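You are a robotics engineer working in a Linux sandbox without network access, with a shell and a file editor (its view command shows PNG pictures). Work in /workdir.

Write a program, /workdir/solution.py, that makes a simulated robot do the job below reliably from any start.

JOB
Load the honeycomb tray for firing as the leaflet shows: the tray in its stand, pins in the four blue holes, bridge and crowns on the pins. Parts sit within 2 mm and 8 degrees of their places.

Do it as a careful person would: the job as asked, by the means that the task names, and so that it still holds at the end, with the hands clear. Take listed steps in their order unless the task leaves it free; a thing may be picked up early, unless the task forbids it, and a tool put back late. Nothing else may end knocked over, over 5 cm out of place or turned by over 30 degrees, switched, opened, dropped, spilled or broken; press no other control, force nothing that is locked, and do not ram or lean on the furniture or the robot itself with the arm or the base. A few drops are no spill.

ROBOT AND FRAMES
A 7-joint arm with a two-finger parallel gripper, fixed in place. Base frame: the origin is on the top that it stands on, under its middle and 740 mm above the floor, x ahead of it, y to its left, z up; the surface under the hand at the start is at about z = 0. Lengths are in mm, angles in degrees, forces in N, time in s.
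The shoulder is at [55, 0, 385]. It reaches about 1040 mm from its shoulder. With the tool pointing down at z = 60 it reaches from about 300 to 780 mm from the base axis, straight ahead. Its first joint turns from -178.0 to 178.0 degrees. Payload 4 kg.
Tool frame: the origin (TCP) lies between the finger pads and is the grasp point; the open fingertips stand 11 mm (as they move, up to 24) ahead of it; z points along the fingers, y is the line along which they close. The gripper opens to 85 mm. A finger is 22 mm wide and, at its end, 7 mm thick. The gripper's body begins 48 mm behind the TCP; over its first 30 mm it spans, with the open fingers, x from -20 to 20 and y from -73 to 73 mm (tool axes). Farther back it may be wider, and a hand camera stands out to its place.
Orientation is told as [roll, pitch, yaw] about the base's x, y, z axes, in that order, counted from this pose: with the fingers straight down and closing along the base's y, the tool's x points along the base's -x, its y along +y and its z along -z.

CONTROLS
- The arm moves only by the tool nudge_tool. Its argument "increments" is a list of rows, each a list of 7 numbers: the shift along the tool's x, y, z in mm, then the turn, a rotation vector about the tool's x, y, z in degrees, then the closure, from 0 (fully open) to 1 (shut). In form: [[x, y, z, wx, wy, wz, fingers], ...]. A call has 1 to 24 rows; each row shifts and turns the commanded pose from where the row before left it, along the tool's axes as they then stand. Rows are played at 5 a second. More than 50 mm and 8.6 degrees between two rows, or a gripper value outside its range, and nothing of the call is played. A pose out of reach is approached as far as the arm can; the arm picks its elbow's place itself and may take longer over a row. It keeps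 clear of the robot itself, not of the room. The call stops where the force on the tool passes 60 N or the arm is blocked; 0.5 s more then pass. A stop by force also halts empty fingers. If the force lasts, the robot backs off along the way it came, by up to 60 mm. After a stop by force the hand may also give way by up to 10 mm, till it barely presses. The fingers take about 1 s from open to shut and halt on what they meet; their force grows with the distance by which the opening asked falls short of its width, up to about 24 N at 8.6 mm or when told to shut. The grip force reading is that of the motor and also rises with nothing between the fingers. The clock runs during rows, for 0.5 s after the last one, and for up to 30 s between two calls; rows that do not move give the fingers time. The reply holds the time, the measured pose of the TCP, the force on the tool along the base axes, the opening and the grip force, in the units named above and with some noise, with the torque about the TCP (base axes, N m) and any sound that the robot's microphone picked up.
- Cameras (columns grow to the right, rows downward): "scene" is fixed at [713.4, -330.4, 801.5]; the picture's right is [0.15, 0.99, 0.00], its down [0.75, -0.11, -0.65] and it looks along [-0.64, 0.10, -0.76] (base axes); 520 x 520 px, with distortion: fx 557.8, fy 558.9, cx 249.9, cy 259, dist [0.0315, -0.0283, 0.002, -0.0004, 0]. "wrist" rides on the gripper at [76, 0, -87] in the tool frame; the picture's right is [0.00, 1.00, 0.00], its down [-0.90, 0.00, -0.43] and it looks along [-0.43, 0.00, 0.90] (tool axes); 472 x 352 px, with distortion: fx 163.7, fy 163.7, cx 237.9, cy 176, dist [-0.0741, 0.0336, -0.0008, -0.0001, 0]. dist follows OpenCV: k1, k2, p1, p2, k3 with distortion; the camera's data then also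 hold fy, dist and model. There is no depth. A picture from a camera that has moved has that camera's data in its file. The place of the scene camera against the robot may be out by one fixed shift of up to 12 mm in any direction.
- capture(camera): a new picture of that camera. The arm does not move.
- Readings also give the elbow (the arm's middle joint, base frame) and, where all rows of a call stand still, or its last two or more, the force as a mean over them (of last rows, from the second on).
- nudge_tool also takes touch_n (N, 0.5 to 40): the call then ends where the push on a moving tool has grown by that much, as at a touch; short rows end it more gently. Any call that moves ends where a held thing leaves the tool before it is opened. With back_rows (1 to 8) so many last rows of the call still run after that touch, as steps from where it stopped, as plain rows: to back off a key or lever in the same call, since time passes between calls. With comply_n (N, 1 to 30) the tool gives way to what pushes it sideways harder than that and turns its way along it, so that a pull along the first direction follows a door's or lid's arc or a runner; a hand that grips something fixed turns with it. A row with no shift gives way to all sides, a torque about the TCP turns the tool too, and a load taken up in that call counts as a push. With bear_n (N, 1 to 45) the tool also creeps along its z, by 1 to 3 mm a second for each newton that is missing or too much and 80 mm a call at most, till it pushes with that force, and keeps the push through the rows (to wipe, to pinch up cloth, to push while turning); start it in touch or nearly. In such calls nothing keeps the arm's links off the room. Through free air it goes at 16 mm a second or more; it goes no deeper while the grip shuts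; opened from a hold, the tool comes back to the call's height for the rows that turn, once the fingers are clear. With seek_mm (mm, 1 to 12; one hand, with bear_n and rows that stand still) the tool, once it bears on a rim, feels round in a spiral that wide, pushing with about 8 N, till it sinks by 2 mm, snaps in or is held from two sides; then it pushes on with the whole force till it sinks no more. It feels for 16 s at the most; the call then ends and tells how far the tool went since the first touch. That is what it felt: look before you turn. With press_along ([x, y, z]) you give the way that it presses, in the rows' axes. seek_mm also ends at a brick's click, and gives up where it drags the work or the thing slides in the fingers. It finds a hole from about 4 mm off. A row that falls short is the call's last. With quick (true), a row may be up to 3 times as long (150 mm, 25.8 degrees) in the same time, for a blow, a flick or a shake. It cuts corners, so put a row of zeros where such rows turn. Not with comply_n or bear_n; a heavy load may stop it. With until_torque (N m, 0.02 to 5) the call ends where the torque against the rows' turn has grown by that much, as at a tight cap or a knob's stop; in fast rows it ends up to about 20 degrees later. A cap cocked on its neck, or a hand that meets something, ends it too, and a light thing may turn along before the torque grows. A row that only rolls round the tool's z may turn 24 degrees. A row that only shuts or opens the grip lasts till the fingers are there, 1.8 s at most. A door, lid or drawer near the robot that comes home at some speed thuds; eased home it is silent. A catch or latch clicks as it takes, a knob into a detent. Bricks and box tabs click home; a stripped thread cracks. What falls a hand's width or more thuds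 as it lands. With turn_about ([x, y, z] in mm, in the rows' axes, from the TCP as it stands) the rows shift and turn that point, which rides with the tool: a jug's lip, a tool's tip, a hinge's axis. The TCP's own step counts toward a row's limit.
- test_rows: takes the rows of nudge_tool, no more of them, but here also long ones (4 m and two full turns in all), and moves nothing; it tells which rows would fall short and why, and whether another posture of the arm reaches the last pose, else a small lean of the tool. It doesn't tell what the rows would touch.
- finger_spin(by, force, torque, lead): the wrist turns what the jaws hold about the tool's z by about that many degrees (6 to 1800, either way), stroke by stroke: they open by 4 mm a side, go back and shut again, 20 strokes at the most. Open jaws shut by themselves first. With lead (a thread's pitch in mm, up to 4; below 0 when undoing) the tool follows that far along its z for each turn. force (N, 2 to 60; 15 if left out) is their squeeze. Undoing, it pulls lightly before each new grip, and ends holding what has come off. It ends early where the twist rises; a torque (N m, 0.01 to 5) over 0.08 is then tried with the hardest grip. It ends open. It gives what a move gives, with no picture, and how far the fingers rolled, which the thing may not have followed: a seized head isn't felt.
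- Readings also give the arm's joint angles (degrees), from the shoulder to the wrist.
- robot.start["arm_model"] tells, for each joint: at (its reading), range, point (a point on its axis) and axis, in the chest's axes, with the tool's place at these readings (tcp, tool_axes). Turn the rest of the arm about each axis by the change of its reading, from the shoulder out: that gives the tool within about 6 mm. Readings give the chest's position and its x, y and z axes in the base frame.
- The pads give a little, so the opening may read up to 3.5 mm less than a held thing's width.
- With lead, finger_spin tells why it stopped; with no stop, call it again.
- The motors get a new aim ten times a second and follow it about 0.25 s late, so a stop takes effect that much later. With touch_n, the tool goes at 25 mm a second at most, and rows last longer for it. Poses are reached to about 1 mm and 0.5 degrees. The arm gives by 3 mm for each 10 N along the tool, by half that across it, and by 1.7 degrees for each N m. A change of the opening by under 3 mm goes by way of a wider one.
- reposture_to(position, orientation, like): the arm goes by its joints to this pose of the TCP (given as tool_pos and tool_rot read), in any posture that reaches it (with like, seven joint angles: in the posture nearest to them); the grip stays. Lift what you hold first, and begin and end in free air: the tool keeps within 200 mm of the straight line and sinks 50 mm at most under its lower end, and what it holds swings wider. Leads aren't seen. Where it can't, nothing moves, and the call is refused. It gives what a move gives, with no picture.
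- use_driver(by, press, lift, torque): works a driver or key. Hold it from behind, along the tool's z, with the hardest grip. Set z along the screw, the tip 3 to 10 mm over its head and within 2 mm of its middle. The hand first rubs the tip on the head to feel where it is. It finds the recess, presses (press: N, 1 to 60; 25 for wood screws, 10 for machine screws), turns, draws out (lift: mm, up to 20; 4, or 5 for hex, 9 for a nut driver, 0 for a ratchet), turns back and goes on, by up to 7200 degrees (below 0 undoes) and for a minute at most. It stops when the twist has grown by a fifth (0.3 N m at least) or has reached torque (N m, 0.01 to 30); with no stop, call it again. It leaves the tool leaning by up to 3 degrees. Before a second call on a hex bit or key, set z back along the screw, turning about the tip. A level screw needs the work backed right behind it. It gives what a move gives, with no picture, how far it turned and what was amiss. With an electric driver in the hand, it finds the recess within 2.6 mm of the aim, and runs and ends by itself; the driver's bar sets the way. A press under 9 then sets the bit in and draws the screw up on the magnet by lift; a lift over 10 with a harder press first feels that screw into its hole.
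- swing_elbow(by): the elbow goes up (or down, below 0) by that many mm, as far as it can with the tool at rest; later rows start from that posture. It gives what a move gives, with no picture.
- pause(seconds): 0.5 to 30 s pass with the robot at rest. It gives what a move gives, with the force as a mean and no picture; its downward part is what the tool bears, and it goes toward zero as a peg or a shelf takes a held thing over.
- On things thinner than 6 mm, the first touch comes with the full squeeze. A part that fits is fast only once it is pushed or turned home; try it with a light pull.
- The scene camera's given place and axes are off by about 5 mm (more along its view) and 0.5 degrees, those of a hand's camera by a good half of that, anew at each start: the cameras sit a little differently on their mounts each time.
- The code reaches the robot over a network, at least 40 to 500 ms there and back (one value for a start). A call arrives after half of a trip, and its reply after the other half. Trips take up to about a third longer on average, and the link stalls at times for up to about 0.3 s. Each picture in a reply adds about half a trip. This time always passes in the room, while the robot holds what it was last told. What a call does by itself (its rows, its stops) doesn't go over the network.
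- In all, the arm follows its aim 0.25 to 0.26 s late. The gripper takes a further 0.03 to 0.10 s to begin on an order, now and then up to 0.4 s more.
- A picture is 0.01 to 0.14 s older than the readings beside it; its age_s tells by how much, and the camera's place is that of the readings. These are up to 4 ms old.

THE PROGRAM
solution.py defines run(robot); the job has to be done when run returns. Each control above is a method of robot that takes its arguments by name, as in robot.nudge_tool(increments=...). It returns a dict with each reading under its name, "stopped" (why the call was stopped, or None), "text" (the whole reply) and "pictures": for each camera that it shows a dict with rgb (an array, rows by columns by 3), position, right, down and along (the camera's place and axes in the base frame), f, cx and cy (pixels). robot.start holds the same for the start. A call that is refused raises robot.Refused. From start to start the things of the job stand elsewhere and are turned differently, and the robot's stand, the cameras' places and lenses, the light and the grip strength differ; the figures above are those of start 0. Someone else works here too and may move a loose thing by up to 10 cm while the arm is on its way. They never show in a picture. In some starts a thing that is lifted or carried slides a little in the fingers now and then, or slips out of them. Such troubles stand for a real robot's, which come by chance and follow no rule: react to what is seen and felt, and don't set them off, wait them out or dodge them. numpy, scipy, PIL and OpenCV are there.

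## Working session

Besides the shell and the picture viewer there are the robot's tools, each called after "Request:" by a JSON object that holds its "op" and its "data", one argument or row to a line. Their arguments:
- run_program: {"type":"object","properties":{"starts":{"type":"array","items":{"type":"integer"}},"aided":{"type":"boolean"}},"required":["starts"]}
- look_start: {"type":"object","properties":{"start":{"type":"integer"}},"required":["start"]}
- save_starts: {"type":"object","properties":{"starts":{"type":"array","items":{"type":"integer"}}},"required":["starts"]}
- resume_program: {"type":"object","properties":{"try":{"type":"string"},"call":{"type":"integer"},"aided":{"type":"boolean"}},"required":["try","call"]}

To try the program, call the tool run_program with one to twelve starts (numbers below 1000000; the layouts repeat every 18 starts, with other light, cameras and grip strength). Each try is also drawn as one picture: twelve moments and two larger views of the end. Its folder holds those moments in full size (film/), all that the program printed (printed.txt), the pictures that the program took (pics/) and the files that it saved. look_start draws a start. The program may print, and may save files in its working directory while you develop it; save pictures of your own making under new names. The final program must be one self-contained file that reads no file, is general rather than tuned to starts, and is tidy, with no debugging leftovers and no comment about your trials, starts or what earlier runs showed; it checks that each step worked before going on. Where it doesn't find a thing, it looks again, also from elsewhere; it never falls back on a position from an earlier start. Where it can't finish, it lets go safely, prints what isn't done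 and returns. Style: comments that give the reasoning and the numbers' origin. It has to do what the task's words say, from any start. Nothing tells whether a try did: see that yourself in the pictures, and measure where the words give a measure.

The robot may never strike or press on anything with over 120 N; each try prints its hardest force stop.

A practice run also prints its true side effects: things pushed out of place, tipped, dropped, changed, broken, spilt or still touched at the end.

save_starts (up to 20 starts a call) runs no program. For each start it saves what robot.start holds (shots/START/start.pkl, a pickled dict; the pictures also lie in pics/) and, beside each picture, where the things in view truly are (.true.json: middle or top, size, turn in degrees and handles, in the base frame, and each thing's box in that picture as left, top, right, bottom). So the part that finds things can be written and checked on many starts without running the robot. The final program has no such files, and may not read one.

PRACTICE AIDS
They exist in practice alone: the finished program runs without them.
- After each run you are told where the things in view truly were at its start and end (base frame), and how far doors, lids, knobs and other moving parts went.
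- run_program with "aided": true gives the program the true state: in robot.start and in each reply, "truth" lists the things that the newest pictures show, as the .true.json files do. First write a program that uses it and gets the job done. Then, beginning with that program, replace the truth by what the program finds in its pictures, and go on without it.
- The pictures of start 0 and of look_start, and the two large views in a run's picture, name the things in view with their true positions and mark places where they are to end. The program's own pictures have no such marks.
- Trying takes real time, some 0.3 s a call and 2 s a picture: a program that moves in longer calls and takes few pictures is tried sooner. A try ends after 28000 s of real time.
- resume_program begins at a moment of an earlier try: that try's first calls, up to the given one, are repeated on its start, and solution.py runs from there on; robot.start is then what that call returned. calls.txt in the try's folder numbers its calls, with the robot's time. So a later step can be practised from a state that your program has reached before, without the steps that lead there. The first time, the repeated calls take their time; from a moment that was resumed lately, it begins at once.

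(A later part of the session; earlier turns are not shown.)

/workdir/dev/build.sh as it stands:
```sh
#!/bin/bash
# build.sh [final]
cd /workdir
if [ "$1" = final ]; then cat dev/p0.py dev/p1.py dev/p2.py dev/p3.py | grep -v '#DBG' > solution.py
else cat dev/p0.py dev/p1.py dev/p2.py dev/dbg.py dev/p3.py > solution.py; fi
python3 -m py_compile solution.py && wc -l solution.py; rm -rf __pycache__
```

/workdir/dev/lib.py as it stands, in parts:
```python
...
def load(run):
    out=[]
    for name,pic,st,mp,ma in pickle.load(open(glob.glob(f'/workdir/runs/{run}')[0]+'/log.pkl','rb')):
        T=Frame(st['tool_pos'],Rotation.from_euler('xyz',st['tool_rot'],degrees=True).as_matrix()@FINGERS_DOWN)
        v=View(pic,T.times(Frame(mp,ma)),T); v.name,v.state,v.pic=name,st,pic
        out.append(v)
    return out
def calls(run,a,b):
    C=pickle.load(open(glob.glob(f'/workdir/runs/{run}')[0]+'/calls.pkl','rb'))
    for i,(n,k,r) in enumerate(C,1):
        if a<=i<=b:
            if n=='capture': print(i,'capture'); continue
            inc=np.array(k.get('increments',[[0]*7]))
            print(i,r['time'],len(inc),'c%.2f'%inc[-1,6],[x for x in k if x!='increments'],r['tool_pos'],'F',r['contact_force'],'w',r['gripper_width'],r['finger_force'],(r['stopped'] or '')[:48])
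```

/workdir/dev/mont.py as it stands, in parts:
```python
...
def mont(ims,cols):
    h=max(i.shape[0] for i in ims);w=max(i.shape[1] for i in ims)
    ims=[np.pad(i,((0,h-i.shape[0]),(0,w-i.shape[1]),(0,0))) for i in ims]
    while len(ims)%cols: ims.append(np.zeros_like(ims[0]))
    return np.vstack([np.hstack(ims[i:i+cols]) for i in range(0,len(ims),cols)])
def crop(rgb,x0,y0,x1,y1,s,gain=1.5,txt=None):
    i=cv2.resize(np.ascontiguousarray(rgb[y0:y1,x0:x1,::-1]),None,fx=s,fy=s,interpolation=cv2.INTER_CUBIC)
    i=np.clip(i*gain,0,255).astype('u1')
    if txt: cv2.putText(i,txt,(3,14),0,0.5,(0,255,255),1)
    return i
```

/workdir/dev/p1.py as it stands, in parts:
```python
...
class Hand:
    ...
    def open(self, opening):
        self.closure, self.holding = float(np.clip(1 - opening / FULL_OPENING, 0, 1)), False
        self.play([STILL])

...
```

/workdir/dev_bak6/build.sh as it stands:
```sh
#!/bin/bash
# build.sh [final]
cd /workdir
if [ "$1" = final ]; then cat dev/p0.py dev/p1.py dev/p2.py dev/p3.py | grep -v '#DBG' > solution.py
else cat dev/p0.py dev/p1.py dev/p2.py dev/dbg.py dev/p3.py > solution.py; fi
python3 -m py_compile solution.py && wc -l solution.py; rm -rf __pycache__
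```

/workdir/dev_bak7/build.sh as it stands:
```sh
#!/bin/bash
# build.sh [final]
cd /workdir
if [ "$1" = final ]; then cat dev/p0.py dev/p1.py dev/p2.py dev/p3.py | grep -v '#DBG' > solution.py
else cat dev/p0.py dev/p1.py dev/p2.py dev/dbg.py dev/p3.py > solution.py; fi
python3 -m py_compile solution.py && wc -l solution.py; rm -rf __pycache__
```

View /workdir/runs/056_start196/film.png

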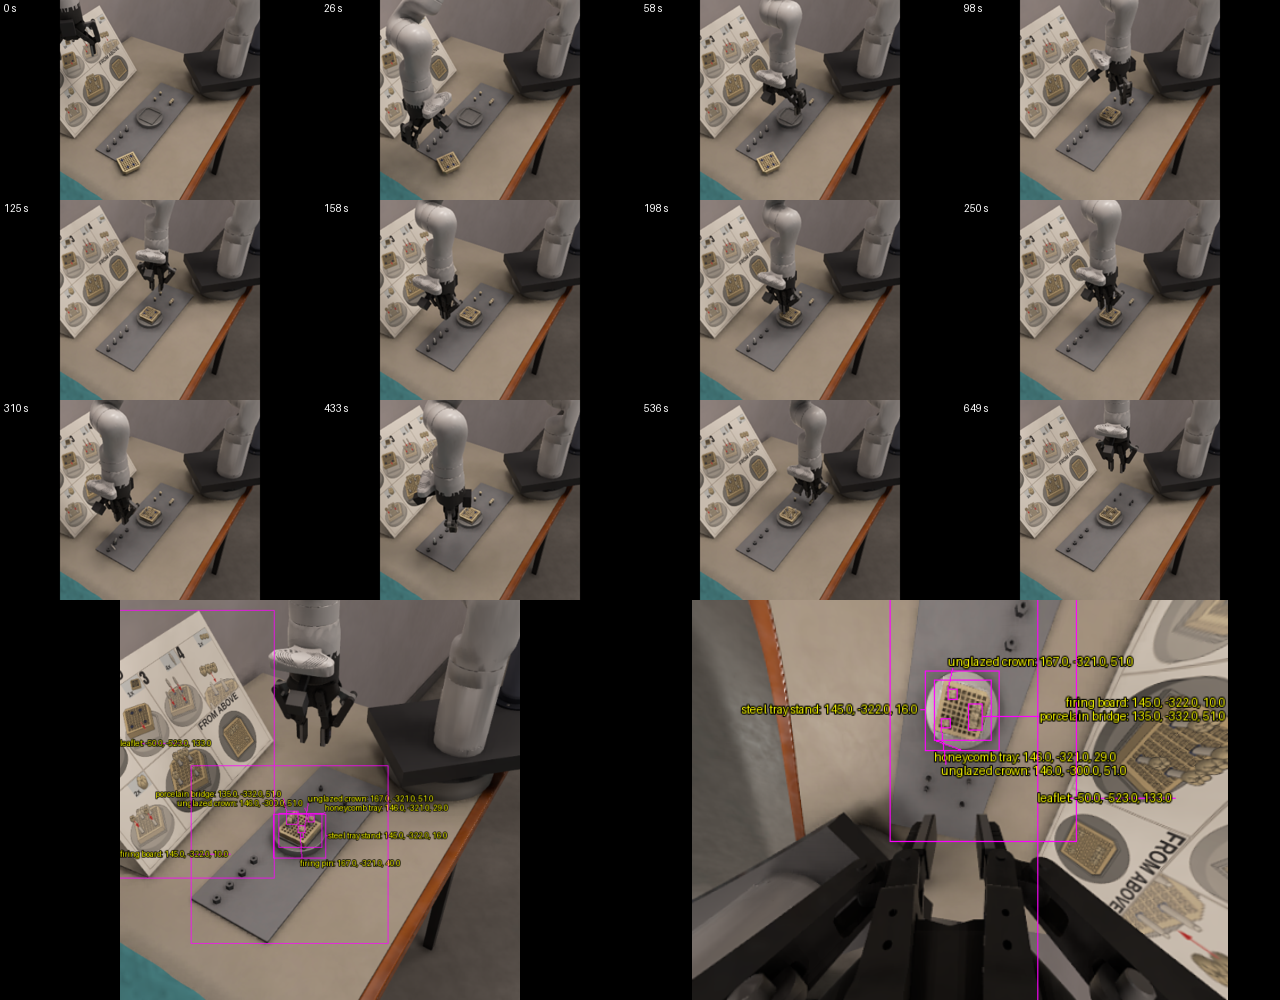

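```bash
cd /workdir && cat dev/mont.py; cat dev/dbg.py; ls runs/056_start196/pics | grep png | tr '\n' ' '; grep -v nudge runs/056_start196/calls.txt | tr '\n' ';'; echo; grep -n DBG dev/p3.py dev/p1.py | cut -c1-200
```

```text
import cv2,numpy as np,pickle,sys
def mont(ims,cols):
    h=max(i.shape[0] for i in ims);w=max(i.shape[1] for i in ims)
    ims=[np.pad(i,((0,h-i.shape[0]),(0,w-i.shape[1]),(0,0))) for i in ims]
    while len(ims)%cols: ims.append(np.zeros_like(ims[0]))
    return np.vstack([np.hstack(ims[i:i+cols]) for i in range(0,len(ims),cols)])
def crop(rgb,x0,y0,x1,y1,s,gain=1.5,txt=None):
    i=cv2.resize(np.ascontiguousarray(rgb[y0:y1,x0:x1,::-1]),None,fx=s,fy=s,interpolation=cv2.INTER_CUBIC)
    i=np.clip(i*gain,0,255).astype('u1')
    if txt: cv2.putText(i,txt,(3,14),0,0.5,(0,255,255),1)
    return i
import pickle, sys  #DBG
LOG = []  #DBG
BF = Frame.level([145, -322, 0], 135)  #DBG
_OUT = []  #DBG
def say(*a):  #DBG
    def f(x):  #DBG
        if isinstance(x, (float, np.floating)): return "%.2f" % x  #DBG
        if isinstance(x, (np.ndarray, list, tuple)): return "[" + " ".join(f(v) for v in x) + "]"  #DBG
        return str(x)  #DBG
    if not _OUT: _OUT.append(open("say.txt", "w"))  #DBG
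    print(*map(f, a), file=_OUT[0], flush=True)  #DBG
CALLS = []  #DBG
class Spy:  #DBG
    def __init__(self, robot):  #DBG
        self._r, self.start, self.Refused = robot, robot.start, robot.Refused  #DBG
    def __getattr__(self, name):  #DBG
        def call(**k):  #DBG
            r = getattr(self._r, name)(**k)  #DBG
            CALLS.append((name, k, {a: b for a, b in r.items() if a != "pictures"}))  #DBG
            keys = ("time:", "tool_", "contact_f", "mean f", "moment", "gripper_w", "finger_f", "joint", "elbow", "chest")  #DBG
            extra = [l for l in r["text"].split("\n") if l and not l.startswith(keys)]  #DBG
            extra = [l for l in extra if not l.startswith("stopped in row")]  #DBG
            if name != "capture" and (extra or r["stopped"] and "as much as was asked" not in r["stopped"]): say("  !", len(CALLS), (r["stopped"] or "").split(";")[0], *extra)  #DBG
            return r  #DBG
        return call  #DBG
000_scene.png 000_wrist.png 002_scene.png 005_wrist.png 007_wrist.png 010_wrist.png 014_wrist.png 019_wrist.png 022_wrist.png 024_wrist.png 027_wrist.png 029_wrist.png 032_wrist.png 034_wrist.png 038_wrist.png 043_wrist.png 050_wrist.png 060_wrist.png 063_wrist.png 067_wrist.png 070_wrist.png 073_wrist.png 077_wrist.png 081_wrist.png 084_wrist.png 088_wrist.png 090_wrist.png 111_wrist.png 113_wrist.png 133_wrist.png 136_wrist.png 149_wrist.png 152_wrist.png 154_wrist.png 157_wrist.png 160_wrist.png 164_wrist.png 167_wrist.png 170_wrist.png 172_wrist.png 176_wrist.png 178_wrist.png 181_wrist.png 194_wrist.png 196_wrist.png 198_wrist.png 202_wrist.png 205_wrist.png 208_wrist.png 212_wrist.png 230_wrist.png 250_wrist.png 274_wrist.png 276_wrist.png 280_wrist.png 283_wrist.png 286_wrist.png 289_wrist.png 291_wrist.png 294_wrist.png 298_wrist.png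 300_wrist.png 302_wrist.png 319_wrist.png 321_wrist.png 338_wrist.png 341_wrist.png 363_wrist.png 365_wrist.png 384_wrist.png 2 1.6 s capture;4 8.1 s capture;6 12.2 s capture;8 18.5 s capture;10 25.9 s swing_elbow;11 26.2 s capture;14 36.9 s swing_elbow;15 37.2 s capture;17 42.4 s capture;19 46.6 s capture;21 50.7 s capture;23 53.5 s capture;25 57.9 s capture;27 60.4 s capture;30 65.5 s capture;34 74.5 s capture;39 85.3 s capture;47 97.8 s capture;49 103.2 s capture;52 112.1 s capture;54 117.6 s capture;57 123.3 s capture;60 126.8 s capture;63 131.6 s capture;66 136.6 s capture;69 140.7 s capture;71 143.6 s capture;89 174.7 s capture;91 177.8 s capture;108 207.6 s capture;110 211.0 s capture;122 231.2 s capture;124 235.5 s capture;126 238.7 s capture;129 242.3 s capture;132 247.2 s capture;135 253.3 s capture;138 259.0 s capture;140 263.7 s capture;142 268.1 s capture;146 273.4 s capture;148 277.7 s capture;150 281.0 s capture;162 301.5 s capture;164 305.9 s capture;166 309.1 s capture;169 313.1 s capture;172 318.0 s capture;175 324.0 s capture;178 329.7 s capture;195 365.9 s capture;213 407.2 s capture;235 450.9 s capture;237 454.0 s capture;240 457.6 s capture;243 462.1 s capture;246 467.9 s capture;249 473.7 s capture;251 478.4 s capture;253 482.8 s capture;257 488.0 s capture;259 492.3 s capture;261 495.5 s capture;277 524.2 s capture;279 528.6 s capture;295 563.9 s capture;297 567.0 s capture;318 607.3 s capture;320 611.0 s capture;338 644.3 s capture;
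dev/p3.py:121:        LOG.append((sys._getframe(2 if sys._getframe(1).f_code.co_name == "look" else 1).f_code.co_name, picture, dict(self.hand.state, call=len(CALLS), truth=CALLS[-1][2].get("truth")),
dev/p3.py:163:            say("board", rough.pos, rough.yaw, score)  #DBG
dev/p3.py:170:            say("board", board.pos, board.yaw, score)  #DBG
dev/p3.py:176:                say("leaflet", self.leaflet and (board.inner(self.leaflet.pos), self.leaflet.yaw))  #DBG
dev/p3.py:185:            say("   no sighting")  #DBG
dev/p3.py:195:        say("   mount", [len(g) for g in groups], self.mount.pos, turn_of(self.nominal.axes.T @ self.mount.axes), "tray",  #DBG
dev/p3.py:196:            self.tray.pos, self.tray.yaw, tilt_to(self.tray.axes[:, 2]))  #DBG
dev/p3.py:223:                say("tray?", camera, around, likeness)  #DBG
dev/p3.py:235:                say("   pocket", pocket and (pocket.pos, pocket.yaw, np.array(pocket.info)))  #DBG
dev/p3.py:264:        say("holders", *[(k.name, [BF.inner(p.pos) for p in parts]) for k, parts in self.holders.items()])  #DBG
dev/p3.py:287:        say("grasp", choice, worth(choice))  #DBG
dev/p3.py:316:        say("seated?", self.seat and self.seat.inner(self.tray.pos), tilt)  #DBG
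dev/p3.py:342:        say("tray gripped", hand.width, hand.state["finger_force"], hand.pos - goal.pos, hand.state["contact_force"])  #DBG
dev/p3.py:353:            say("in hand", in_hand.pos, self.tool.inverse().times(held.tray).pos)  #DBG
dev/p3.py:364:            say("tray down", self.tool.times(in_hand).pos - self.seat.pos, hand.state["contact_force"])  #DBG
dev/p3.py:402:        if touched: say("   floor at", BF.inner(self.tool.outer(tip)), hand.state["contact_force"])  #DBG
dev/p3.py:418:        say("gripped", hand.width, hand.state["finger_force"], in_hand, hand.state["contact_force"], [(t["yaw"], t["tilt"]) for t in hand.state.get("truth") or [] if np.linalg.norm((poin
dev/p3.py:431:        say("over", self.tool.outer(in_hand) - target)  #DBG
dev/p3.py:433:        say("down", self.tool.outer(in_hand) - target, hand.state["contact_force"], hand.width)  #DBG
dev/p3.py:443:        say("seek", self.tool.outer(in_hand) - target, hand.state["contact_force"], hand.width)  #DBG
dev/p3.py:470:        say("   laid", self.tool.outer(in_hand) - point, hand.state["contact_force"])  #DBG
dev/p3.py:528:                    if amount > 6: say("   new", along, darker, amount, BF.inner(pos), part.yaw)  #DBG
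dev/p3.py:573:        say("sweep", BF.inner(start.pos), start.yaw - 135, split_axes(axes)[0] - 135, _)  #DBG
dev/p3.py:610:        say("bring", BF.inner(point), angle, offset, lean, room(angle, offset, lean), "swing", swing)  #DBG
dev/p3.py:640:            say("   upright again", hand.state["joint angles"])  #DBG
dev/p3.py:646:        say("spot", BF.inner(spot.pos), spot.yaw, self.hand.twist(spot.pos, tool_axes(spot.yaw + 180)))  #DBG
dev/p3.py:661:            say("on spot", spot.inner(part.pos), part.yaw, way, [(t["yaw"], t["tilt"]) for t in CALLS[-1][2].get("truth") or [] if np.linalg.norm(part.pos - t["centre"]) < 6])  #DBG
dev/p3.py:681:        say("BOARD MOVED", motion.outer(self.seat.pos) - self.seat.pos, motion.yaw)  #DBG
dev/p3.py:707:        say("inspect", filled, self.seat.inner(self.tray.pos), wrap(self.tray.yaw - self.seat.yaw), sighting.miss)  #DBG
dev/p3.py:727:                say(kind.name, BF.inner(part.pos), part.pos - holder.pos, wrap(part.yaw - holder.yaw, 180))  #DBG
dev/p3.py:804:                say("RETRY", error, self.hand.pos, BF.inner(self.hand.pos))  #DBG
dev/p3.py:814:    robot = Spy(robot)  #DBG
dev/p3.py:821:    except Exception as e:  #DBG
dev/p3.py:822:        import traceback; say(traceback.format_exc()); print("EXC", repr(e))  #DBG
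dev/p3.py:826:    pickle.dump(LOG, open("log.pkl", "wb")); pickle.dump(CALLS, open("calls.pkl", "wb"))  #DBG
dev/p1.py:159:            say("   elbow", self.state["joint angles"], self.state["elbow"])  #DBG
dev/p1.py:161:            say("   elbow", self.state["joint angles"], self.state["elbow"])  #DBG
dev/p1.py:175:        say("   straighten", self.state["joint angles"], self.state["elbow"], self.pos - pos)  #DBG
```

```bash
cd /workdir && python3 - <<'E'
import sys; sys.path.insert(0,'dev')
from mont import *
ids=[136,149,152,154,157,160,164,167,170,176,178,181,194,196,198,202,205,208,212,230,250,274,276,280,283,286,289,291,294,298]
ims=[]
for i in ids:
    im=cv2.imread(f'runs/056_start196/pics/{i:03d}_wrist.png')[...,::-1]
    ims.append(crop(im,110,0,370,190,1.0,1.4,str(i)))
cv2.imwrite('pics/m196.png',mont(ims,6))
E
```

```text
(no output)
```

View /workdir/pics/m196.png

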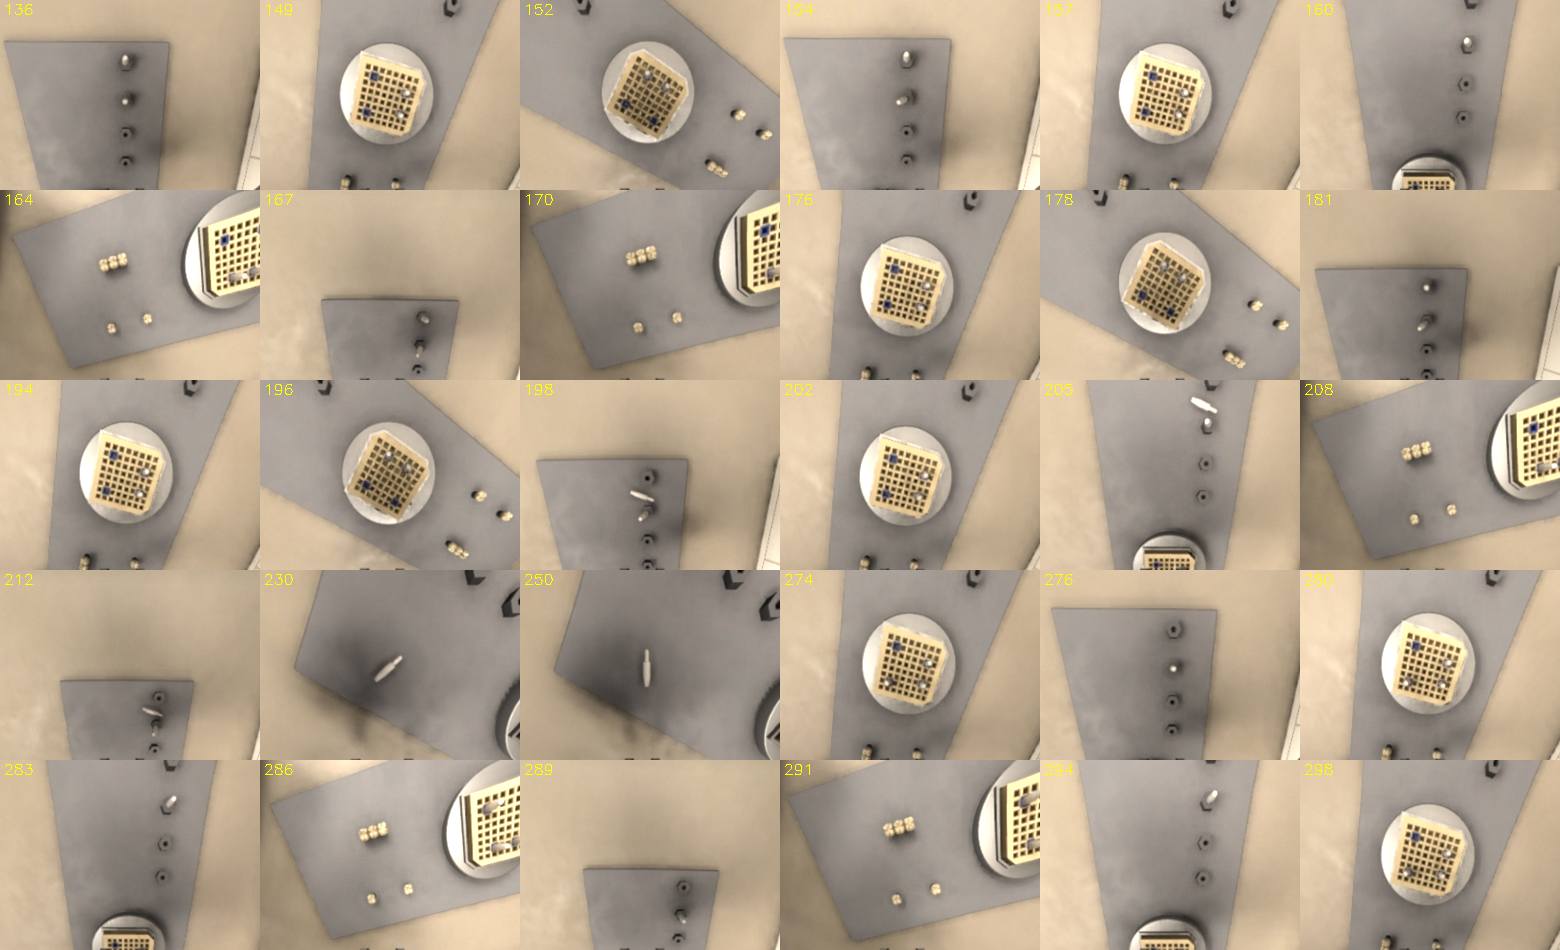

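```bash
cd /workdir && ls runs/056_start189/pics | grep png | tail -9 | tr '\n' ' '; python3 - <<'E'
import sys,glob; sys.path.insert(0,'dev')
from mont import *
fs=sorted(glob.glob('runs/056_start189/pics/*_wrist.png'))[-6:]
ims=[]
for f in fs:
    im=cv2.imread(f)[...,::-1]
    ims.append(crop(im,180,45,300,145,4.0,1.2,f[-13:]))
cv2.imwrite('pics/m189.png',mont(ims,3))
E
```

```text
157_wrist.png 159_wrist.png 178_wrist.png 180_wrist.png 198_wrist.png 201_wrist.png 219_wrist.png 222_wrist.png 239_wrist.png 
```

View /workdir/pics/m189.png

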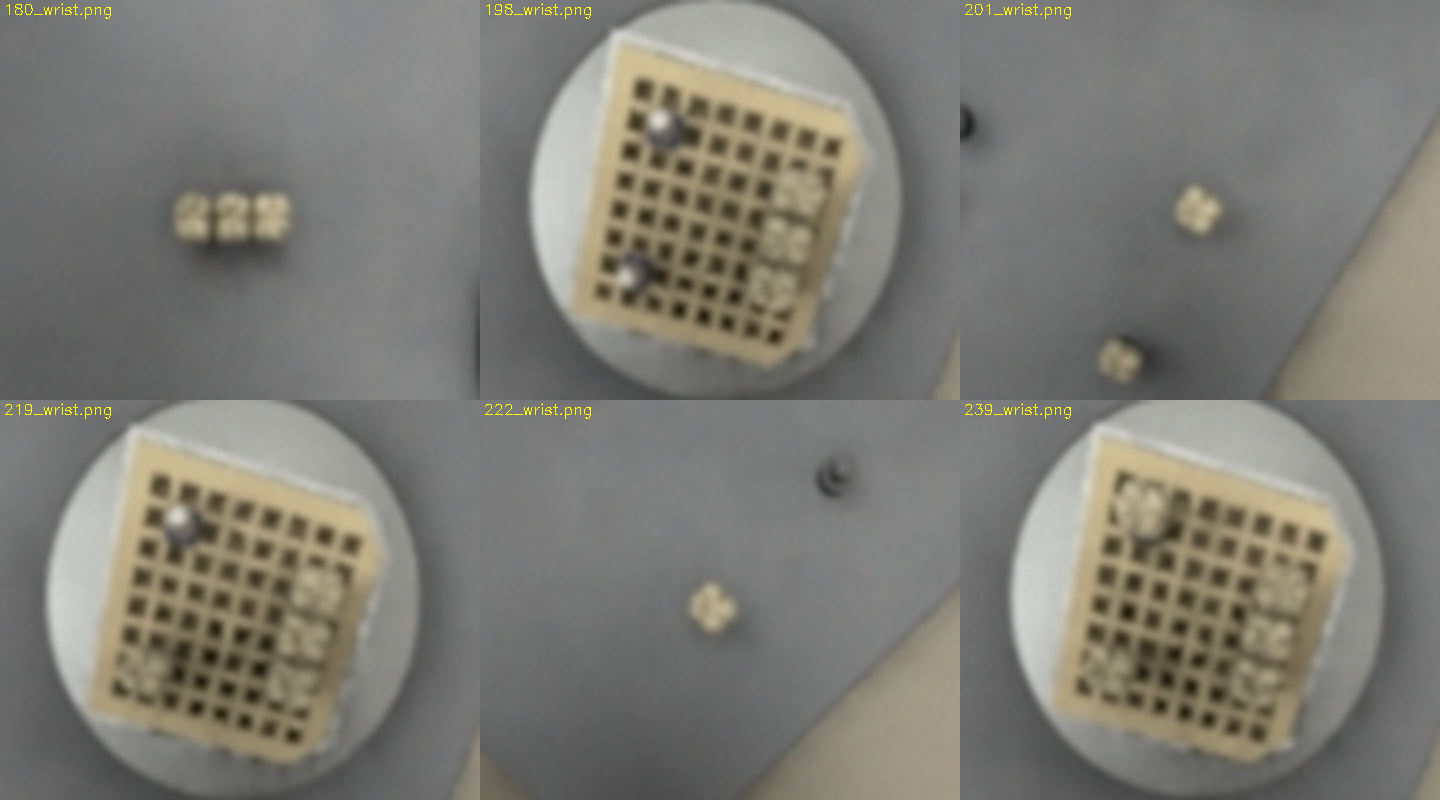

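```bash
cd /workdir && sed -n 405,460p dev/p3.py | cut -c1-330; sed -n 808,830p dev/p3.py; cat dev/b4.sh; bash dev/build.sh
```

```text
        return touched

    def pick(self, point, aim, axes, width, squeeze, offset=0.0, slack=1.2, early=2.5):
        """Grips with the fingertips, at this offset from their middle, at the aim, and lifts. Gives
        the part's point in the tool's frame, where the fingers have centred it between them."""
        hand = self.hand
        hand.open(width + 8)
        # The fingers lengthen as they close, so they come off the floor first. Not so at a lying pin:
        # its axis is only 2.4 mm up, and they would ride over it.
        if self.reach(fingertip(width, offset), aim, axes, early) and width > PIN.width:
            hand.shift(UP, 1.0)
        hand.take(width, squeeze, slack)
        in_hand = self.tool.inner(point)
        say("gripped", hand.width, hand.state["finger_force"], in_hand, hand.state["contact_force"], [(t["yaw"], t["tilt"]) for t in hand.state.get("truth") or [] if np.linalg.norm((point - t["centre"])[:2]) < 3])  #DBG
        # A tooth that the fingers have canted by a degree or two binds on its post.
        hand.lift(CARRY, 12 if self.floor_at(point) == POST_FLOOR else 4)
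        return in_hand * [1, 0, 1]

    def offer(self, in_hand, target, axes, depth):
        """Lowers the held point from just above through the target, where it enters; True if it has
        gone in by about 'depth'. Slowly, for a miss with 10 N would tip a tooth in the fingers."""
        hand, entry = self.hand, (target - axes @ in_hand)[2]
        # A part that has slid down in the fingers touches early, and must come free to move sideways.
        free = hand.pos[2] + (2 if hand.state["stopped"] else 0)
        hand.rise(max(entry + 3, free))
        hand.settle(in_hand, target, axes, 0.45)
        say("over", self.tool.outer(in_hand) - target)  #DBG
        hand.lower(entry - depth - 3, 0.8, 2.5)
        say("down", self.tool.outer(in_hand) - target, hand.state["contact_force"], hand.width)  #DBG
        return hand.pos[2] < entry - depth + 2

    def feel_round(self, in_hand, target, axes):
        """Lets the arm search for the hole; True if it has found it. A pin that has slid down in the
        fingers may be in it already. A touch pushes the arm 1 mm aside, so it is centred first."""
        hand = self.hand
        hand.rise(hand.pos[2] + 2)
        hand.settle(in_hand, target, axes, 0.45)
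        hand.play([STILL] * 3, bear_n=4, seek_mm=2.5, press_along=(hand.axes.T @ -UP).tolist())
        say("seek", self.tool.outer(in_hand) - target, hand.state["contact_force"], hand.width)  #DBG
        return "two sides" in (hand.state["stopped"] or "") or self.tool.outer(in_hand)[2] < target[2] - 3

    def put(self, kind, in_hand, target, axes, depth):
        """Sets the held part into its place and lets go. Feeling round would drag a pin along under a
        tooth, and twist a crown, so a tooth that misses is offered again close by. A part that does
        not go in would fall off: it is set down on the board instead, to be measured anew."""
        hand, goal = self.hand, target - axes @ in_hand
        self.travel(goal, axes)
        hand.settle(in_hand, target, axes, 0.8)
        hand.lower(goal[2] + 3, 3.0)
        if kind is PIN:
            placed = self.offer(in_hand, target, axes, depth) or self.feel_round(in_hand, target, axes)
        else:
            placed = any(self.offer(in_hand, target + aside, axes, depth) for aside in TOOTH_SEARCH)
        if not placed:
            self.lay(in_hand, self.clear_spot().pos, axes)
            raise Retry(f"a {kind.name} did not go into its place")
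            left = len(self.missing) + (not self.seated)
            tries, fewest = (0, left) if left < fewest else (tries + 1, fewest)
        raise Trouble(reason)


def run(robot):
    robot = Spy(robot)  #DBG
    job = Job(robot)
    try:
        job.run()
    except (Trouble, Retry, robot.Refused) as error:
        left = ([] if job.seated else ["tray"]) + [kind.name for kind, _ in job.missing]
        print(f"Stopped: {error}. Not in place: {', '.join(left)}.")
    except Exception as e:  #DBG
        import traceback; say(traceback.format_exc()); print("EXC", repr(e))  #DBG
    with contextlib.suppress(Retry, robot.Refused):
        job.let_go()
        job.hand.rise(2 * CARRY)
    pickle.dump(LOG, open("log.pkl", "wb")); pickle.dump(CALLS, open("calls.pkl", "wb"))  #DBG
#!/bin/bash
python3 - "$@" <<'P'
import sys,re,glob
for d in sorted(glob.glob('/workdir/runs/'+sys.argv[1]+'*')):
    out=d.split('/')[-1]
    for l in open(d+'/say.txt'):
        l=re.sub(r'(\.\d)\d',r'\1',l.strip())
        if l.startswith('MISS'): out+='\n  '+l[5:].split(']')[0][:-4]+']'
        elif l.startswith('down'): out+=' '+l.split(']')[0].split()[-1]
        elif l.startswith('seek'): out+=' '+l.split(']')[0]+']'
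        elif 'first touch' in l: out+=' <'+re.sub(r'.*?(stopped in row \d+: )?(.{0,24}).*the tool went.*',r'\2',l[6:])+'>'
        elif l.startswith('RETRY'): out+=' X<'+l[6:].split('[')[0][:32]+'>'
        elif l.startswith('BOARD'): out+=' BOARDMOVED'
        elif l.startswith('spot'): out+=' RECOVER'
        elif l.startswith('inspect'): out+=' ='+''.join(v[0] for v in l.split(']')[0][9:].split())
    print(out)
P
1596 solution.py
```

Request:
{"op": "run_program", "data": {
  "starts": [189],
  "aided": true
}}

```text
start 189: the program ran to its end; ended at 358 s after 203 calls; force stops 0; side effects: none; picture: runs/057_start189/film.png
truly, at the start (base frame, mm): honeycomb tray middle [263.0, -420.0, 13.0], turned -51.0 degrees; firing pin middle [226.0, -452.0, 20.0], turned -45.0 degrees; firing pin middle [204.0, -430.0, 20.0], turned -45.0 degrees; firing pin middle [181.0, -407.0, 20.0], turned -45.0 degrees; firing pin middle [249.0, -475.0, 20.0], turned -45.0 degrees; unglazed crown middle [57.0, -283.0, 19.0], turned 135.0 degrees; unglazed crown middle [29.0, -254.0, 19.0], turned 135.0 degrees; porcelain bridge middle [85.0, -226.0, 19.0], turned 135.0 degrees; steel tray stand middle [145.0, -322.0, 16.0], turned 135.0 degrees; firing board middle [145.0, -322.0, 10.0], turned 135.0 degrees
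truly, at the end (base frame, mm): honeycomb tray middle [145.0, -321.0, 29.0], turned 135.0 degrees; unglazed crown middle [145.0, -300.0, 51.0], turned 135.0 degrees; unglazed crown middle [166.0, -321.0, 51.0], turned 134.0 degrees; porcelain bridge middle [135.0, -331.0, 51.0], turned 136.0 degrees; steel tray stand middle [145.0, -322.0, 16.0], turned 135.0 degrees; firing board middle [145.0, -322.0, 10.0], turned 135.0 degrees; leaflet middle [-87.0, -471.0, 133.0], turned 145.0 degrees
```

```bash
cd /workdir && tail -22 runs/057_start189/say.txt | cut -c1-200; cat > solution.py <<'E'
def run(robot):
    s = robot.start
    print({k: s.get(k) for k in ("time", "tool_pos", "tool_rot", "gripper_width", "finger_force", "contact_force", "stopped")})
    for cam in ("wrist", "scene"):
        r = robot.capture(camera=cam)
        for t in r.get("truth") or []:
            if "crown" in t["name"] or "pin" in t["name"]:
                print(cam, t["name"], t["centre"], t["yaw"], t["tilt"])
E
```

```text
down [-0.32 -0.20 -7.39] [-0.30 0.60 1.40] 4.90
inspect [1.00 1.00 1.00 0.00] [0.34 -0.52 0.00] -0.08 0.13
pin [-182.09 34.00 32.00] [0.63 0.17 -0.00] 0.00
gripped 4.80 32.90 [-0.12 -0.59 33.40] [0.00 -0.30 0.60] [[-45.00 0]]
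over [0.28 0.23 2.51]
down [0.42 0.17 -7.29] [0.20 -0.60 -0.20] 4.80
inspect [1.00 1.00 1.00 1.00] [0.27 -0.68 0.00] -0.13 0.16
bridge [110.49 -25.58 18.50] [0.25 0.37 0.00] 0.25
gripped 10.30 24.10 [-0.23 -0.57 21.95] [0.20 -0.50 0.80] [[137.00 1]]
over [-0.07 0.34 3.17]
down [0.33 -0.06 -6.73] [-0.30 -0.20 0.40] 9.40
inspect [2.00 2.00 1.00 1.00] [0.49 -0.65 0.00] 0.06 0.15
crown [90.13 34.76 18.50] [0.07 0.44 0.00] -2.49
gripped 9.50 25.20 [0.03 0.33 20.50] [0.10 0.80 -0.10] [[135.00 0]]
over [-0.19 -0.33 2.21]
down [-0.19 -1.03 -5.89] [0.00 -0.10 1.10] 9.50
inspect [2.00 2.00 2.00 1.00] [0.07 -0.32 0.00] -0.01 0.17
crown [130.05 34.51 18.50] [0.62 0.38 0.00] 11.38
gripped 9.20 19.80 [-0.17 -0.51 19.62] [-0.20 -0.40 0.60] [[135.00 0]]
over [-0.08 0.12 2.30]
down [-0.19 0.27 -5.91] [-0.90 1.00 1.20] 9.20
inspect [2.00 2.00 2.00 2.00] [0.24 -0.79 0.00] 0.02 0.17
```

Request:
{"op": "resume_program", "data": {
  "try": "056_start189",
  "call": 175,
  "aided": true
}}

```text
start 189: the program ran to its end; ended at 305 s after 2 calls; force stops 0; side effects: ft crown0 is still touched; picture: runs/058_start189/film.png
truly, at the start (base frame, mm): honeycomb tray middle [263.0, -420.0, 13.0], turned -51.0 degrees; firing pin middle [226.0, -452.0, 20.0], turned -45.0 degrees; firing pin middle [204.0, -430.0, 20.0], turned -45.0 degrees; firing pin middle [181.0, -407.0, 20.0], turned -45.0 degrees; firing pin middle [249.0, -475.0, 20.0], turned -45.0 degrees; unglazed crown middle [57.0, -283.0, 19.0], turned 135.0 degrees; unglazed crown middle [29.0, -254.0, 19.0], turned 135.0 degrees; porcelain bridge middle [85.0, -226.0, 19.0], turned 135.0 degrees; steel tray stand middle [145.0, -322.0, 16.0], turned 135.0 degrees; firing board middle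 [145.0, -322.0, 10.0], turned 135.0 degrees
truly, at the end (base frame, mm): honeycomb tray middle [145.0, -321.0, 29.0], turned 135.0 degrees; firing pin middle [145.0, -300.0, 40.0], turned -45.0 degrees; firing pin middle [128.0, -325.0, 40.0], turned -44.0 degrees; firing pin middle [141.0, -338.0, 40.0], turned -44.0 degrees; firing pin middle [166.0, -321.0, 40.0], turned -45.0 degrees; unglazed crown middle [57.0, -283.0, 19.0], turned 131.0 degrees; unglazed crown middle [29.0, -254.0, 19.0], turned 135.0 degrees; porcelain bridge middle [135.0, -332.0, 51.0], turned 136.0 degrees; steel tray stand middle [145.0, -322.0, 16.0], turned 135.0 degrees; firing board middle [145.0, -322.0, 10.0], turned 135.0 degrees; leaflet middle [-87.0, -471.0, 133.0], turned 145.0 degrees
{'time': 304.1, 'tool_pos': [56.7, -281.3, 39.8], 'tool_rot': [0.3, 0.9, 123.2], 'gripper_width': 9.7, 'finger_force': 24.6, 'contact_force': [-2.9, -1.1, 0.8], 'stopped': None}
wrist firing pin [145.0, -300.0, 40.0] -45.0 0
wrist firing pin [128.0, -325.0, 40.0] -44.0 0
wrist firing pin [141.0, -338.0, 40.0] -44.0 0
wrist firing pin [166.0, -321.0, 40.0] -45.0 0
wrist unglazed crown [57.0, -283.0, 19.0] 131.0 1
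wrist unglazed crown [29.0, -254.0, 19.0] 135.0 0
scene firing pin [145.0, -300.0, 40.0] -45.0 0
scene firing pin [128.0, -325.0, 40.0] -44.0 0
scene firing pin [141.0, -338.0, 40.0] -44.0 0
scene firing pin [166.0, -321.0, 40.0] -45.0 0
scene unglazed crown [57.0, -283.0, 19.0] 131.0 1
scene unglazed crown [29.0, -254.0, 19.0] 135.0 0
```

Request:
{"op": "resume_program", "data": {
  "try": "056_start189",
  "call": 174,
  "aided": true
}}

```text
start 189: the program ran to its end; ended at 303 s after 2 calls; force stops 0; side effects: none; picture: runs/059_start189/film.png
truly, at the start (base frame, mm): honeycomb tray middle [263.0, -420.0, 13.0], turned -51.0 degrees; firing pin middle [226.0, -452.0, 20.0], turned -45.0 degrees; firing pin middle [204.0, -430.0, 20.0], turned -45.0 degrees; firing pin middle [181.0, -407.0, 20.0], turned -45.0 degrees; firing pin middle [249.0, -475.0, 20.0], turned -45.0 degrees; unglazed crown middle [57.0, -283.0, 19.0], turned 135.0 degrees; unglazed crown middle [29.0, -254.0, 19.0], turned 135.0 degrees; porcelain bridge middle [85.0, -226.0, 19.0], turned 135.0 degrees; steel tray stand middle [145.0, -322.0, 16.0], turned 135.0 degrees; firing board middle [145.0, -322.0, 10.0], turned 135.0 degrees
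truly, at the end (base frame, mm): honeycomb tray middle [145.0, -321.0, 29.0], turned 135.0 degrees; firing pin middle [145.0, -300.0, 40.0], turned -45.0 degrees; firing pin middle [128.0, -325.0, 40.0], turned -44.0 degrees; firing pin middle [141.0, -338.0, 40.0], turned -44.0 degrees; firing pin middle [166.0, -321.0, 40.0], turned -45.0 degrees; unglazed crown middle [57.0, -283.0, 19.0], turned 135.0 degrees; unglazed crown middle [29.0, -254.0, 19.0], turned 135.0 degrees; porcelain bridge middle [135.0, -332.0, 51.0], turned 136.0 degrees; steel tray stand middle [145.0, -322.0, 16.0], turned 135.0 degrees; firing board middle [145.0, -322.0, 10.0], turned 135.0 degrees; leaflet middle [-87.0, -471.0, 133.0], turned 145.0 degrees
{'time': 302.6, 'tool_pos': [57.6, -280.4, 39.6], 'tool_rot': [0.5, 1.0, 123.5], 'gripper_width': 17.1, 'finger_force': 0.1, 'contact_force': [0.0, 0.1, 0.6], 'stopped': None}
wrist firing pin [145.0, -300.0, 40.0] -45.0 0
wrist firing pin [128.0, -325.0, 40.0] -44.0 0
wrist firing pin [141.0, -338.0, 40.0] -44.0 0
wrist firing pin [166.0, -321.0, 40.0] -45.0 0
wrist unglazed crown [57.0, -283.0, 19.0] 135.0 0
wrist unglazed crown [29.0, -254.0, 19.0] 135.0 0
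scene firing pin [145.0, -300.0, 40.0] -45.0 0
scene firing pin [128.0, -325.0, 40.0] -44.0 0
scene firing pin [141.0, -338.0, 40.0] -44.0 0
scene firing pin [166.0, -321.0, 40.0] -45.0 0
scene unglazed crown [57.0, -283.0, 19.0] 135.0 0
scene unglazed crown [29.0, -254.0, 19.0] 135.0 0
```

Request:
{"op": "resume_program", "data": {
  "try": "056_start189",
  "call": 180,
  "aided": true
}}

```text
start 189: the program ran to its end; ended at 313 s after 2 calls; force stops 0; side effects: ft crown0 is still touched; picture: runs/060_start189/film.png
truly, at the start (base frame, mm): honeycomb tray middle [263.0, -420.0, 13.0], turned -51.0 degrees; firing pin middle [226.0, -452.0, 20.0], turned -45.0 degrees; firing pin middle [204.0, -430.0, 20.0], turned -45.0 degrees; firing pin middle [181.0, -407.0, 20.0], turned -45.0 degrees; firing pin middle [249.0, -475.0, 20.0], turned -45.0 degrees; unglazed crown middle [57.0, -283.0, 19.0], turned 135.0 degrees; unglazed crown middle [29.0, -254.0, 19.0], turned 135.0 degrees; porcelain bridge middle [85.0, -226.0, 19.0], turned 135.0 degrees; steel tray stand middle [145.0, -322.0, 16.0], turned 135.0 degrees; firing board middle [145.0, -322.0, 10.0], turned 135.0 degrees
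truly, at the end (base frame, mm): honeycomb tray middle [145.0, -321.0, 29.0], turned 135.0 degrees; firing pin middle [145.0, -300.0, 40.0], turned -45.0 degrees; firing pin middle [166.0, -321.0, 40.0], turned -45.0 degrees; unglazed crown middle [145.0, -301.0, 61.0], turned 132.0 degrees; unglazed crown middle [29.0, -254.0, 19.0], turned 135.0 degrees; porcelain bridge middle [135.0, -332.0, 51.0], turned 136.0 degrees; steel tray stand middle [145.0, -322.0, 16.0], turned 135.0 degrees; firing board middle [145.0, -322.0, 10.0], turned 135.0 degrees; leaflet middle [-87.0, -471.0, 133.0], turned 145.0 degrees
{'time': 312.1, 'tool_pos': [144.1, -300.5, 81.9], 'tool_rot': [-0.5, 0.1, 124.3], 'gripper_width': 9.5, 'finger_force': 24.7, 'contact_force': [0.0, 0.1, 0.7], 'stopped': None}
wrist firing pin [145.0, -300.0, 40.0] -45.0 0
wrist firing pin [166.0, -321.0, 40.0] -45.0 0
wrist unglazed crown [145.0, -301.0, 61.0] 132.0 1
wrist unglazed crown [29.0, -254.0, 19.0] 135.0 0
scene firing pin [145.0, -300.0, 40.0] -45.0 0
scene firing pin [166.0, -321.0, 40.0] -45.0 0
scene unglazed crown [145.0, -301.0, 61.0] 132.0 1
scene unglazed crown [29.0, -254.0, 19.0] 135.0 0
```

Request:
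{"op": "resume_program", "data": {
  "try": "056_start189",
  "call": 181,
  "aided": true
}}

```text
start 189: the program ran to its end; ended at 317 s after 2 calls; force stops 0; side effects: ft crown0 is still touched; picture: runs/061_start189/film.png
truly, at the start (base frame, mm): honeycomb tray middle [263.0, -420.0, 13.0], turned -51.0 degrees; firing pin middle [226.0, -452.0, 20.0], turned -45.0 degrees; firing pin middle [204.0, -430.0, 20.0], turned -45.0 degrees; firing pin middle [181.0, -407.0, 20.0], turned -45.0 degrees; firing pin middle [249.0, -475.0, 20.0], turned -45.0 degrees; unglazed crown middle [57.0, -283.0, 19.0], turned 135.0 degrees; unglazed crown middle [29.0, -254.0, 19.0], turned 135.0 degrees; porcelain bridge middle [85.0, -226.0, 19.0], turned 135.0 degrees; steel tray stand middle [145.0, -322.0, 16.0], turned 135.0 degrees; firing board middle [145.0, -322.0, 10.0], turned 135.0 degrees
truly, at the end (base frame, mm): honeycomb tray middle [145.0, -321.0, 29.0], turned 135.0 degrees; firing pin middle [145.0, -301.0, 39.0], turned -45.0 degrees; firing pin middle [141.0, -338.0, 40.0], turned -44.0 degrees; firing pin middle [166.0, -321.0, 40.0], turned -45.0 degrees; unglazed crown middle [146.0, -301.0, 51.0], turned 132.0 degrees; unglazed crown middle [29.0, -254.0, 19.0], turned 135.0 degrees; porcelain bridge middle [135.0, -332.0, 51.0], turned 136.0 degrees; steel tray stand middle [145.0, -322.0, 16.0], turned 135.0 degrees; firing board middle [145.0, -322.0, 10.0], turned 135.0 degrees; leaflet middle [-87.0, -471.0, 133.0], turned 145.0 degrees
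{'time': 315.8, 'tool_pos': [144.8, -300.7, 71.9], 'tool_rot': [-0.5, 0.1, 124.3], 'gripper_width': 9.5, 'finger_force': 24.7, 'contact_force': [0.0, 0.2, 1.7], 'stopped': "stopped in row 14: the force on the tool changed by as much as was asked; the commanded pose now lies on the row's line, as far along as the tool got"}
wrist firing pin [145.0, -301.0, 39.0] -45.0 3
wrist firing pin [141.0, -338.0, 40.0] -44.0 0
wrist firing pin [166.0, -321.0, 40.0] -45.0 0
wrist unglazed crown [146.0, -301.0, 51.0] 132.0 1
wrist unglazed crown [29.0, -254.0, 19.0] 135.0 0
scene firing pin [145.0, -301.0, 39.0] -45.0 3
scene firing pin [141.0, -338.0, 40.0] -44.0 0
scene firing pin [166.0, -321.0, 40.0] -45.0 0
scene unglazed crown [146.0, -301.0, 51.0] 132.0 1
scene unglazed crown [29.0, -254.0, 19.0] 135.0 0
```

Request:
{"op": "resume_program", "data": {
  "try": "056_start189",
  "call": 173,
  "aided": true
}}

```text
start 189: the program ran to its end; ended at 300 s after 2 calls; force stops 0; side effects: none; picture: runs/062_start189/film.png
truly, at the start (base frame, mm): honeycomb tray middle [263.0, -420.0, 13.0], turned -51.0 degrees; firing pin middle [226.0, -452.0, 20.0], turned -45.0 degrees; firing pin middle [204.0, -430.0, 20.0], turned -45.0 degrees; firing pin middle [181.0, -407.0, 20.0], turned -45.0 degrees; firing pin middle [249.0, -475.0, 20.0], turned -45.0 degrees; unglazed crown middle [57.0, -283.0, 19.0], turned 135.0 degrees; unglazed crown middle [29.0, -254.0, 19.0], turned 135.0 degrees; porcelain bridge middle [85.0, -226.0, 19.0], turned 135.0 degrees; steel tray stand middle [145.0, -322.0, 16.0], turned 135.0 degrees; firing board middle [145.0, -322.0, 10.0], turned 135.0 degrees
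truly, at the end (base frame, mm): honeycomb tray middle [145.0, -321.0, 29.0], turned 135.0 degrees; firing pin middle [145.0, -300.0, 40.0], turned -45.0 degrees; firing pin middle [141.0, -338.0, 40.0], turned -44.0 degrees; firing pin middle [166.0, -321.0, 40.0], turned -45.0 degrees; unglazed crown middle [57.0, -283.0, 19.0], turned 135.0 degrees; unglazed crown middle [29.0, -254.0, 19.0], turned 135.0 degrees; porcelain bridge middle [135.0, -332.0, 51.0], turned 136.0 degrees; steel tray stand middle [145.0, -322.0, 16.0], turned 135.0 degrees; firing board middle [145.0, -322.0, 10.0], turned 135.0 degrees; leaflet middle [-87.0, -471.0, 133.0], turned 145.0 degrees
{'time': 299.1, 'tool_pos': [57.7, -280.1, 66.6], 'tool_rot': [0.5, 1.0, 123.5], 'gripper_width': 17.1, 'finger_force': 0.1, 'contact_force': [0.0, 0.1, 0.7], 'stopped': None}
wrist firing pin [145.0, -300.0, 40.0] -45.0 0
wrist firing pin [128.0, -325.0, 40.0] -44.0 0
wrist firing pin [141.0, -338.0, 40.0] -44.0 0
wrist firing pin [166.0, -321.0, 40.0] -45.0 0
wrist unglazed crown [57.0, -283.0, 19.0] 135.0 0
wrist unglazed crown [29.0, -254.0, 19.0] 135.0 0
scene firing pin [145.0, -300.0, 40.0] -45.0 0
scene firing pin [141.0, -338.0, 40.0] -44.0 0
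scene firing pin [166.0, -321.0, 40.0] -45.0 0
scene unglazed crown [57.0, -283.0, 19.0] 135.0 0
scene unglazed crown [29.0, -254.0, 19.0] 135.0 0
```

```bash
cd /workdir && cat runs/056_start189/pics/201_wrist.json; echo; grep -E 'mount|^board|holders|pocket|seated' runs/057_start189/say.txt | cut -c1-330; python3 - <<'E'
import pickle,numpy as np
C=pickle.load(open('runs/057_start189/calls.pkl','rb'))
for i,(n,k,r) in enumerate(C):
    if i>=160: print(i+1,n,len(k.get('increments',[])),r['time'],r['tool_pos'],r['tool_rot'],r['gripper_width'],r['contact_force'],np.round(r['joint angles']))
E
```

```text
{"position": [57.7, -281.3, 188.4], "right": [-0.2656, -0.9641, -0.0028], "down": [-0.8689, 0.2382, 0.4339], "along": [-0.4176, 0.1177, -0.901], "f": 163.7, "cx": 237.9, "cy": 176.0, "fy": 163.7, "dist": [-0.0741, 0.0336, -0.0008, -0.0001, 0], "model": "radial", "age_s": 0.038}
board [-275.66 -675.34 6.00] 135.00 0.48
board [144.55 -320.78 6.00] 135.00 0.61
board [147.38 -319.36 6.00] 135.00 0.66
   mount [1] [76.10 -0.60 -87.50] [0.00 -0.00 -0.00] tray [265.04 -419.41 21.78] -50.83 [1.11 1.51 -0.00]
   mount [2] [75.74 1.07 -87.33] [-0.01 0.04 0.01] tray [263.23 -419.82 21.59] -50.84 [1.14 1.01 -0.00]
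   mount [3] [76.05 0.64 -87.61] [-0.13 0.16 -0.11] tray [263.16 -419.61 21.96] -50.76 [1.27 0.51 -0.00]
   mount [4] [76.03 0.71 -84.22] [-0.13 0.17 -0.16] tray [263.17 -419.60 18.57] -50.71 [0.44 -0.01 0.00]
seated? None 0.44
   pocket [[145.27 -321.70 24.70] 135.20 [0.83 1.00 -0.28 0.08]]
   pocket [[145.21 -321.91 24.70] 135.36 [0.83 1.00 -0.19 0.10]]
holders [pin [[-149.88 34.31 32.00] [-118.02 34.19 32.00] [-86.17 34.18 32.00] [-181.77 34.57 32.00]]] [crown [[89.87 35.12 18.50] [130.21 35.22 18.50]]] [bridge [[110.41 -25.14 18.50]]]
   mount [5] [75.92 0.49 -84.04] [-0.08 0.17 0.03] tray [263.22 -419.65 18.53] -50.86 [0.34 -0.01 0.00]
   mount [5 1] [75.92 0.49 -84.04] [-0.08 0.17 0.03] tray [145.00 -321.56 34.28] 135.11 [0.76 0.94 -0.00]
   mount [5 2] [75.88 0.43 -84.02] [-0.06 0.18 0.01] tray [145.07 -321.71 34.55] 134.99 [0.15 -0.09 0.00]
   mount [5 3] [75.84 -0.10 -84.06] [-0.06 0.36 -0.03] tray [144.97 -321.51 34.52] 135.02 [0.15 -0.17 0.00]
   mount [5 4] [75.86 -0.17 -83.96] [-0.07 0.37 -0.00] tray [144.95 -321.52 34.39] 135.00 [-0.09 -0.12 0.00]
seated? [0.41 0.00 -0.61] 0.15
161 nudge_tool 1 286.6 [137.1, -333.7, 94.7] [0.1, -7.3, 134.9] 20.1 [-0.7, -0.2, 0.3] [-72.  41.   2. 120.   5.  25.  24.]
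162 nudge_tool 4 288.2 [78.6, -283.8, 111.7] [0.1, -0.1, 150.4] 20.1 [-0.3, -0.3, 0.7] [-89.  35.  -4. 137.  15.   9.  42.]Traceback (most recent call last):
  File "<stdin>", line 4, in <module>
KeyError: 'time'
```

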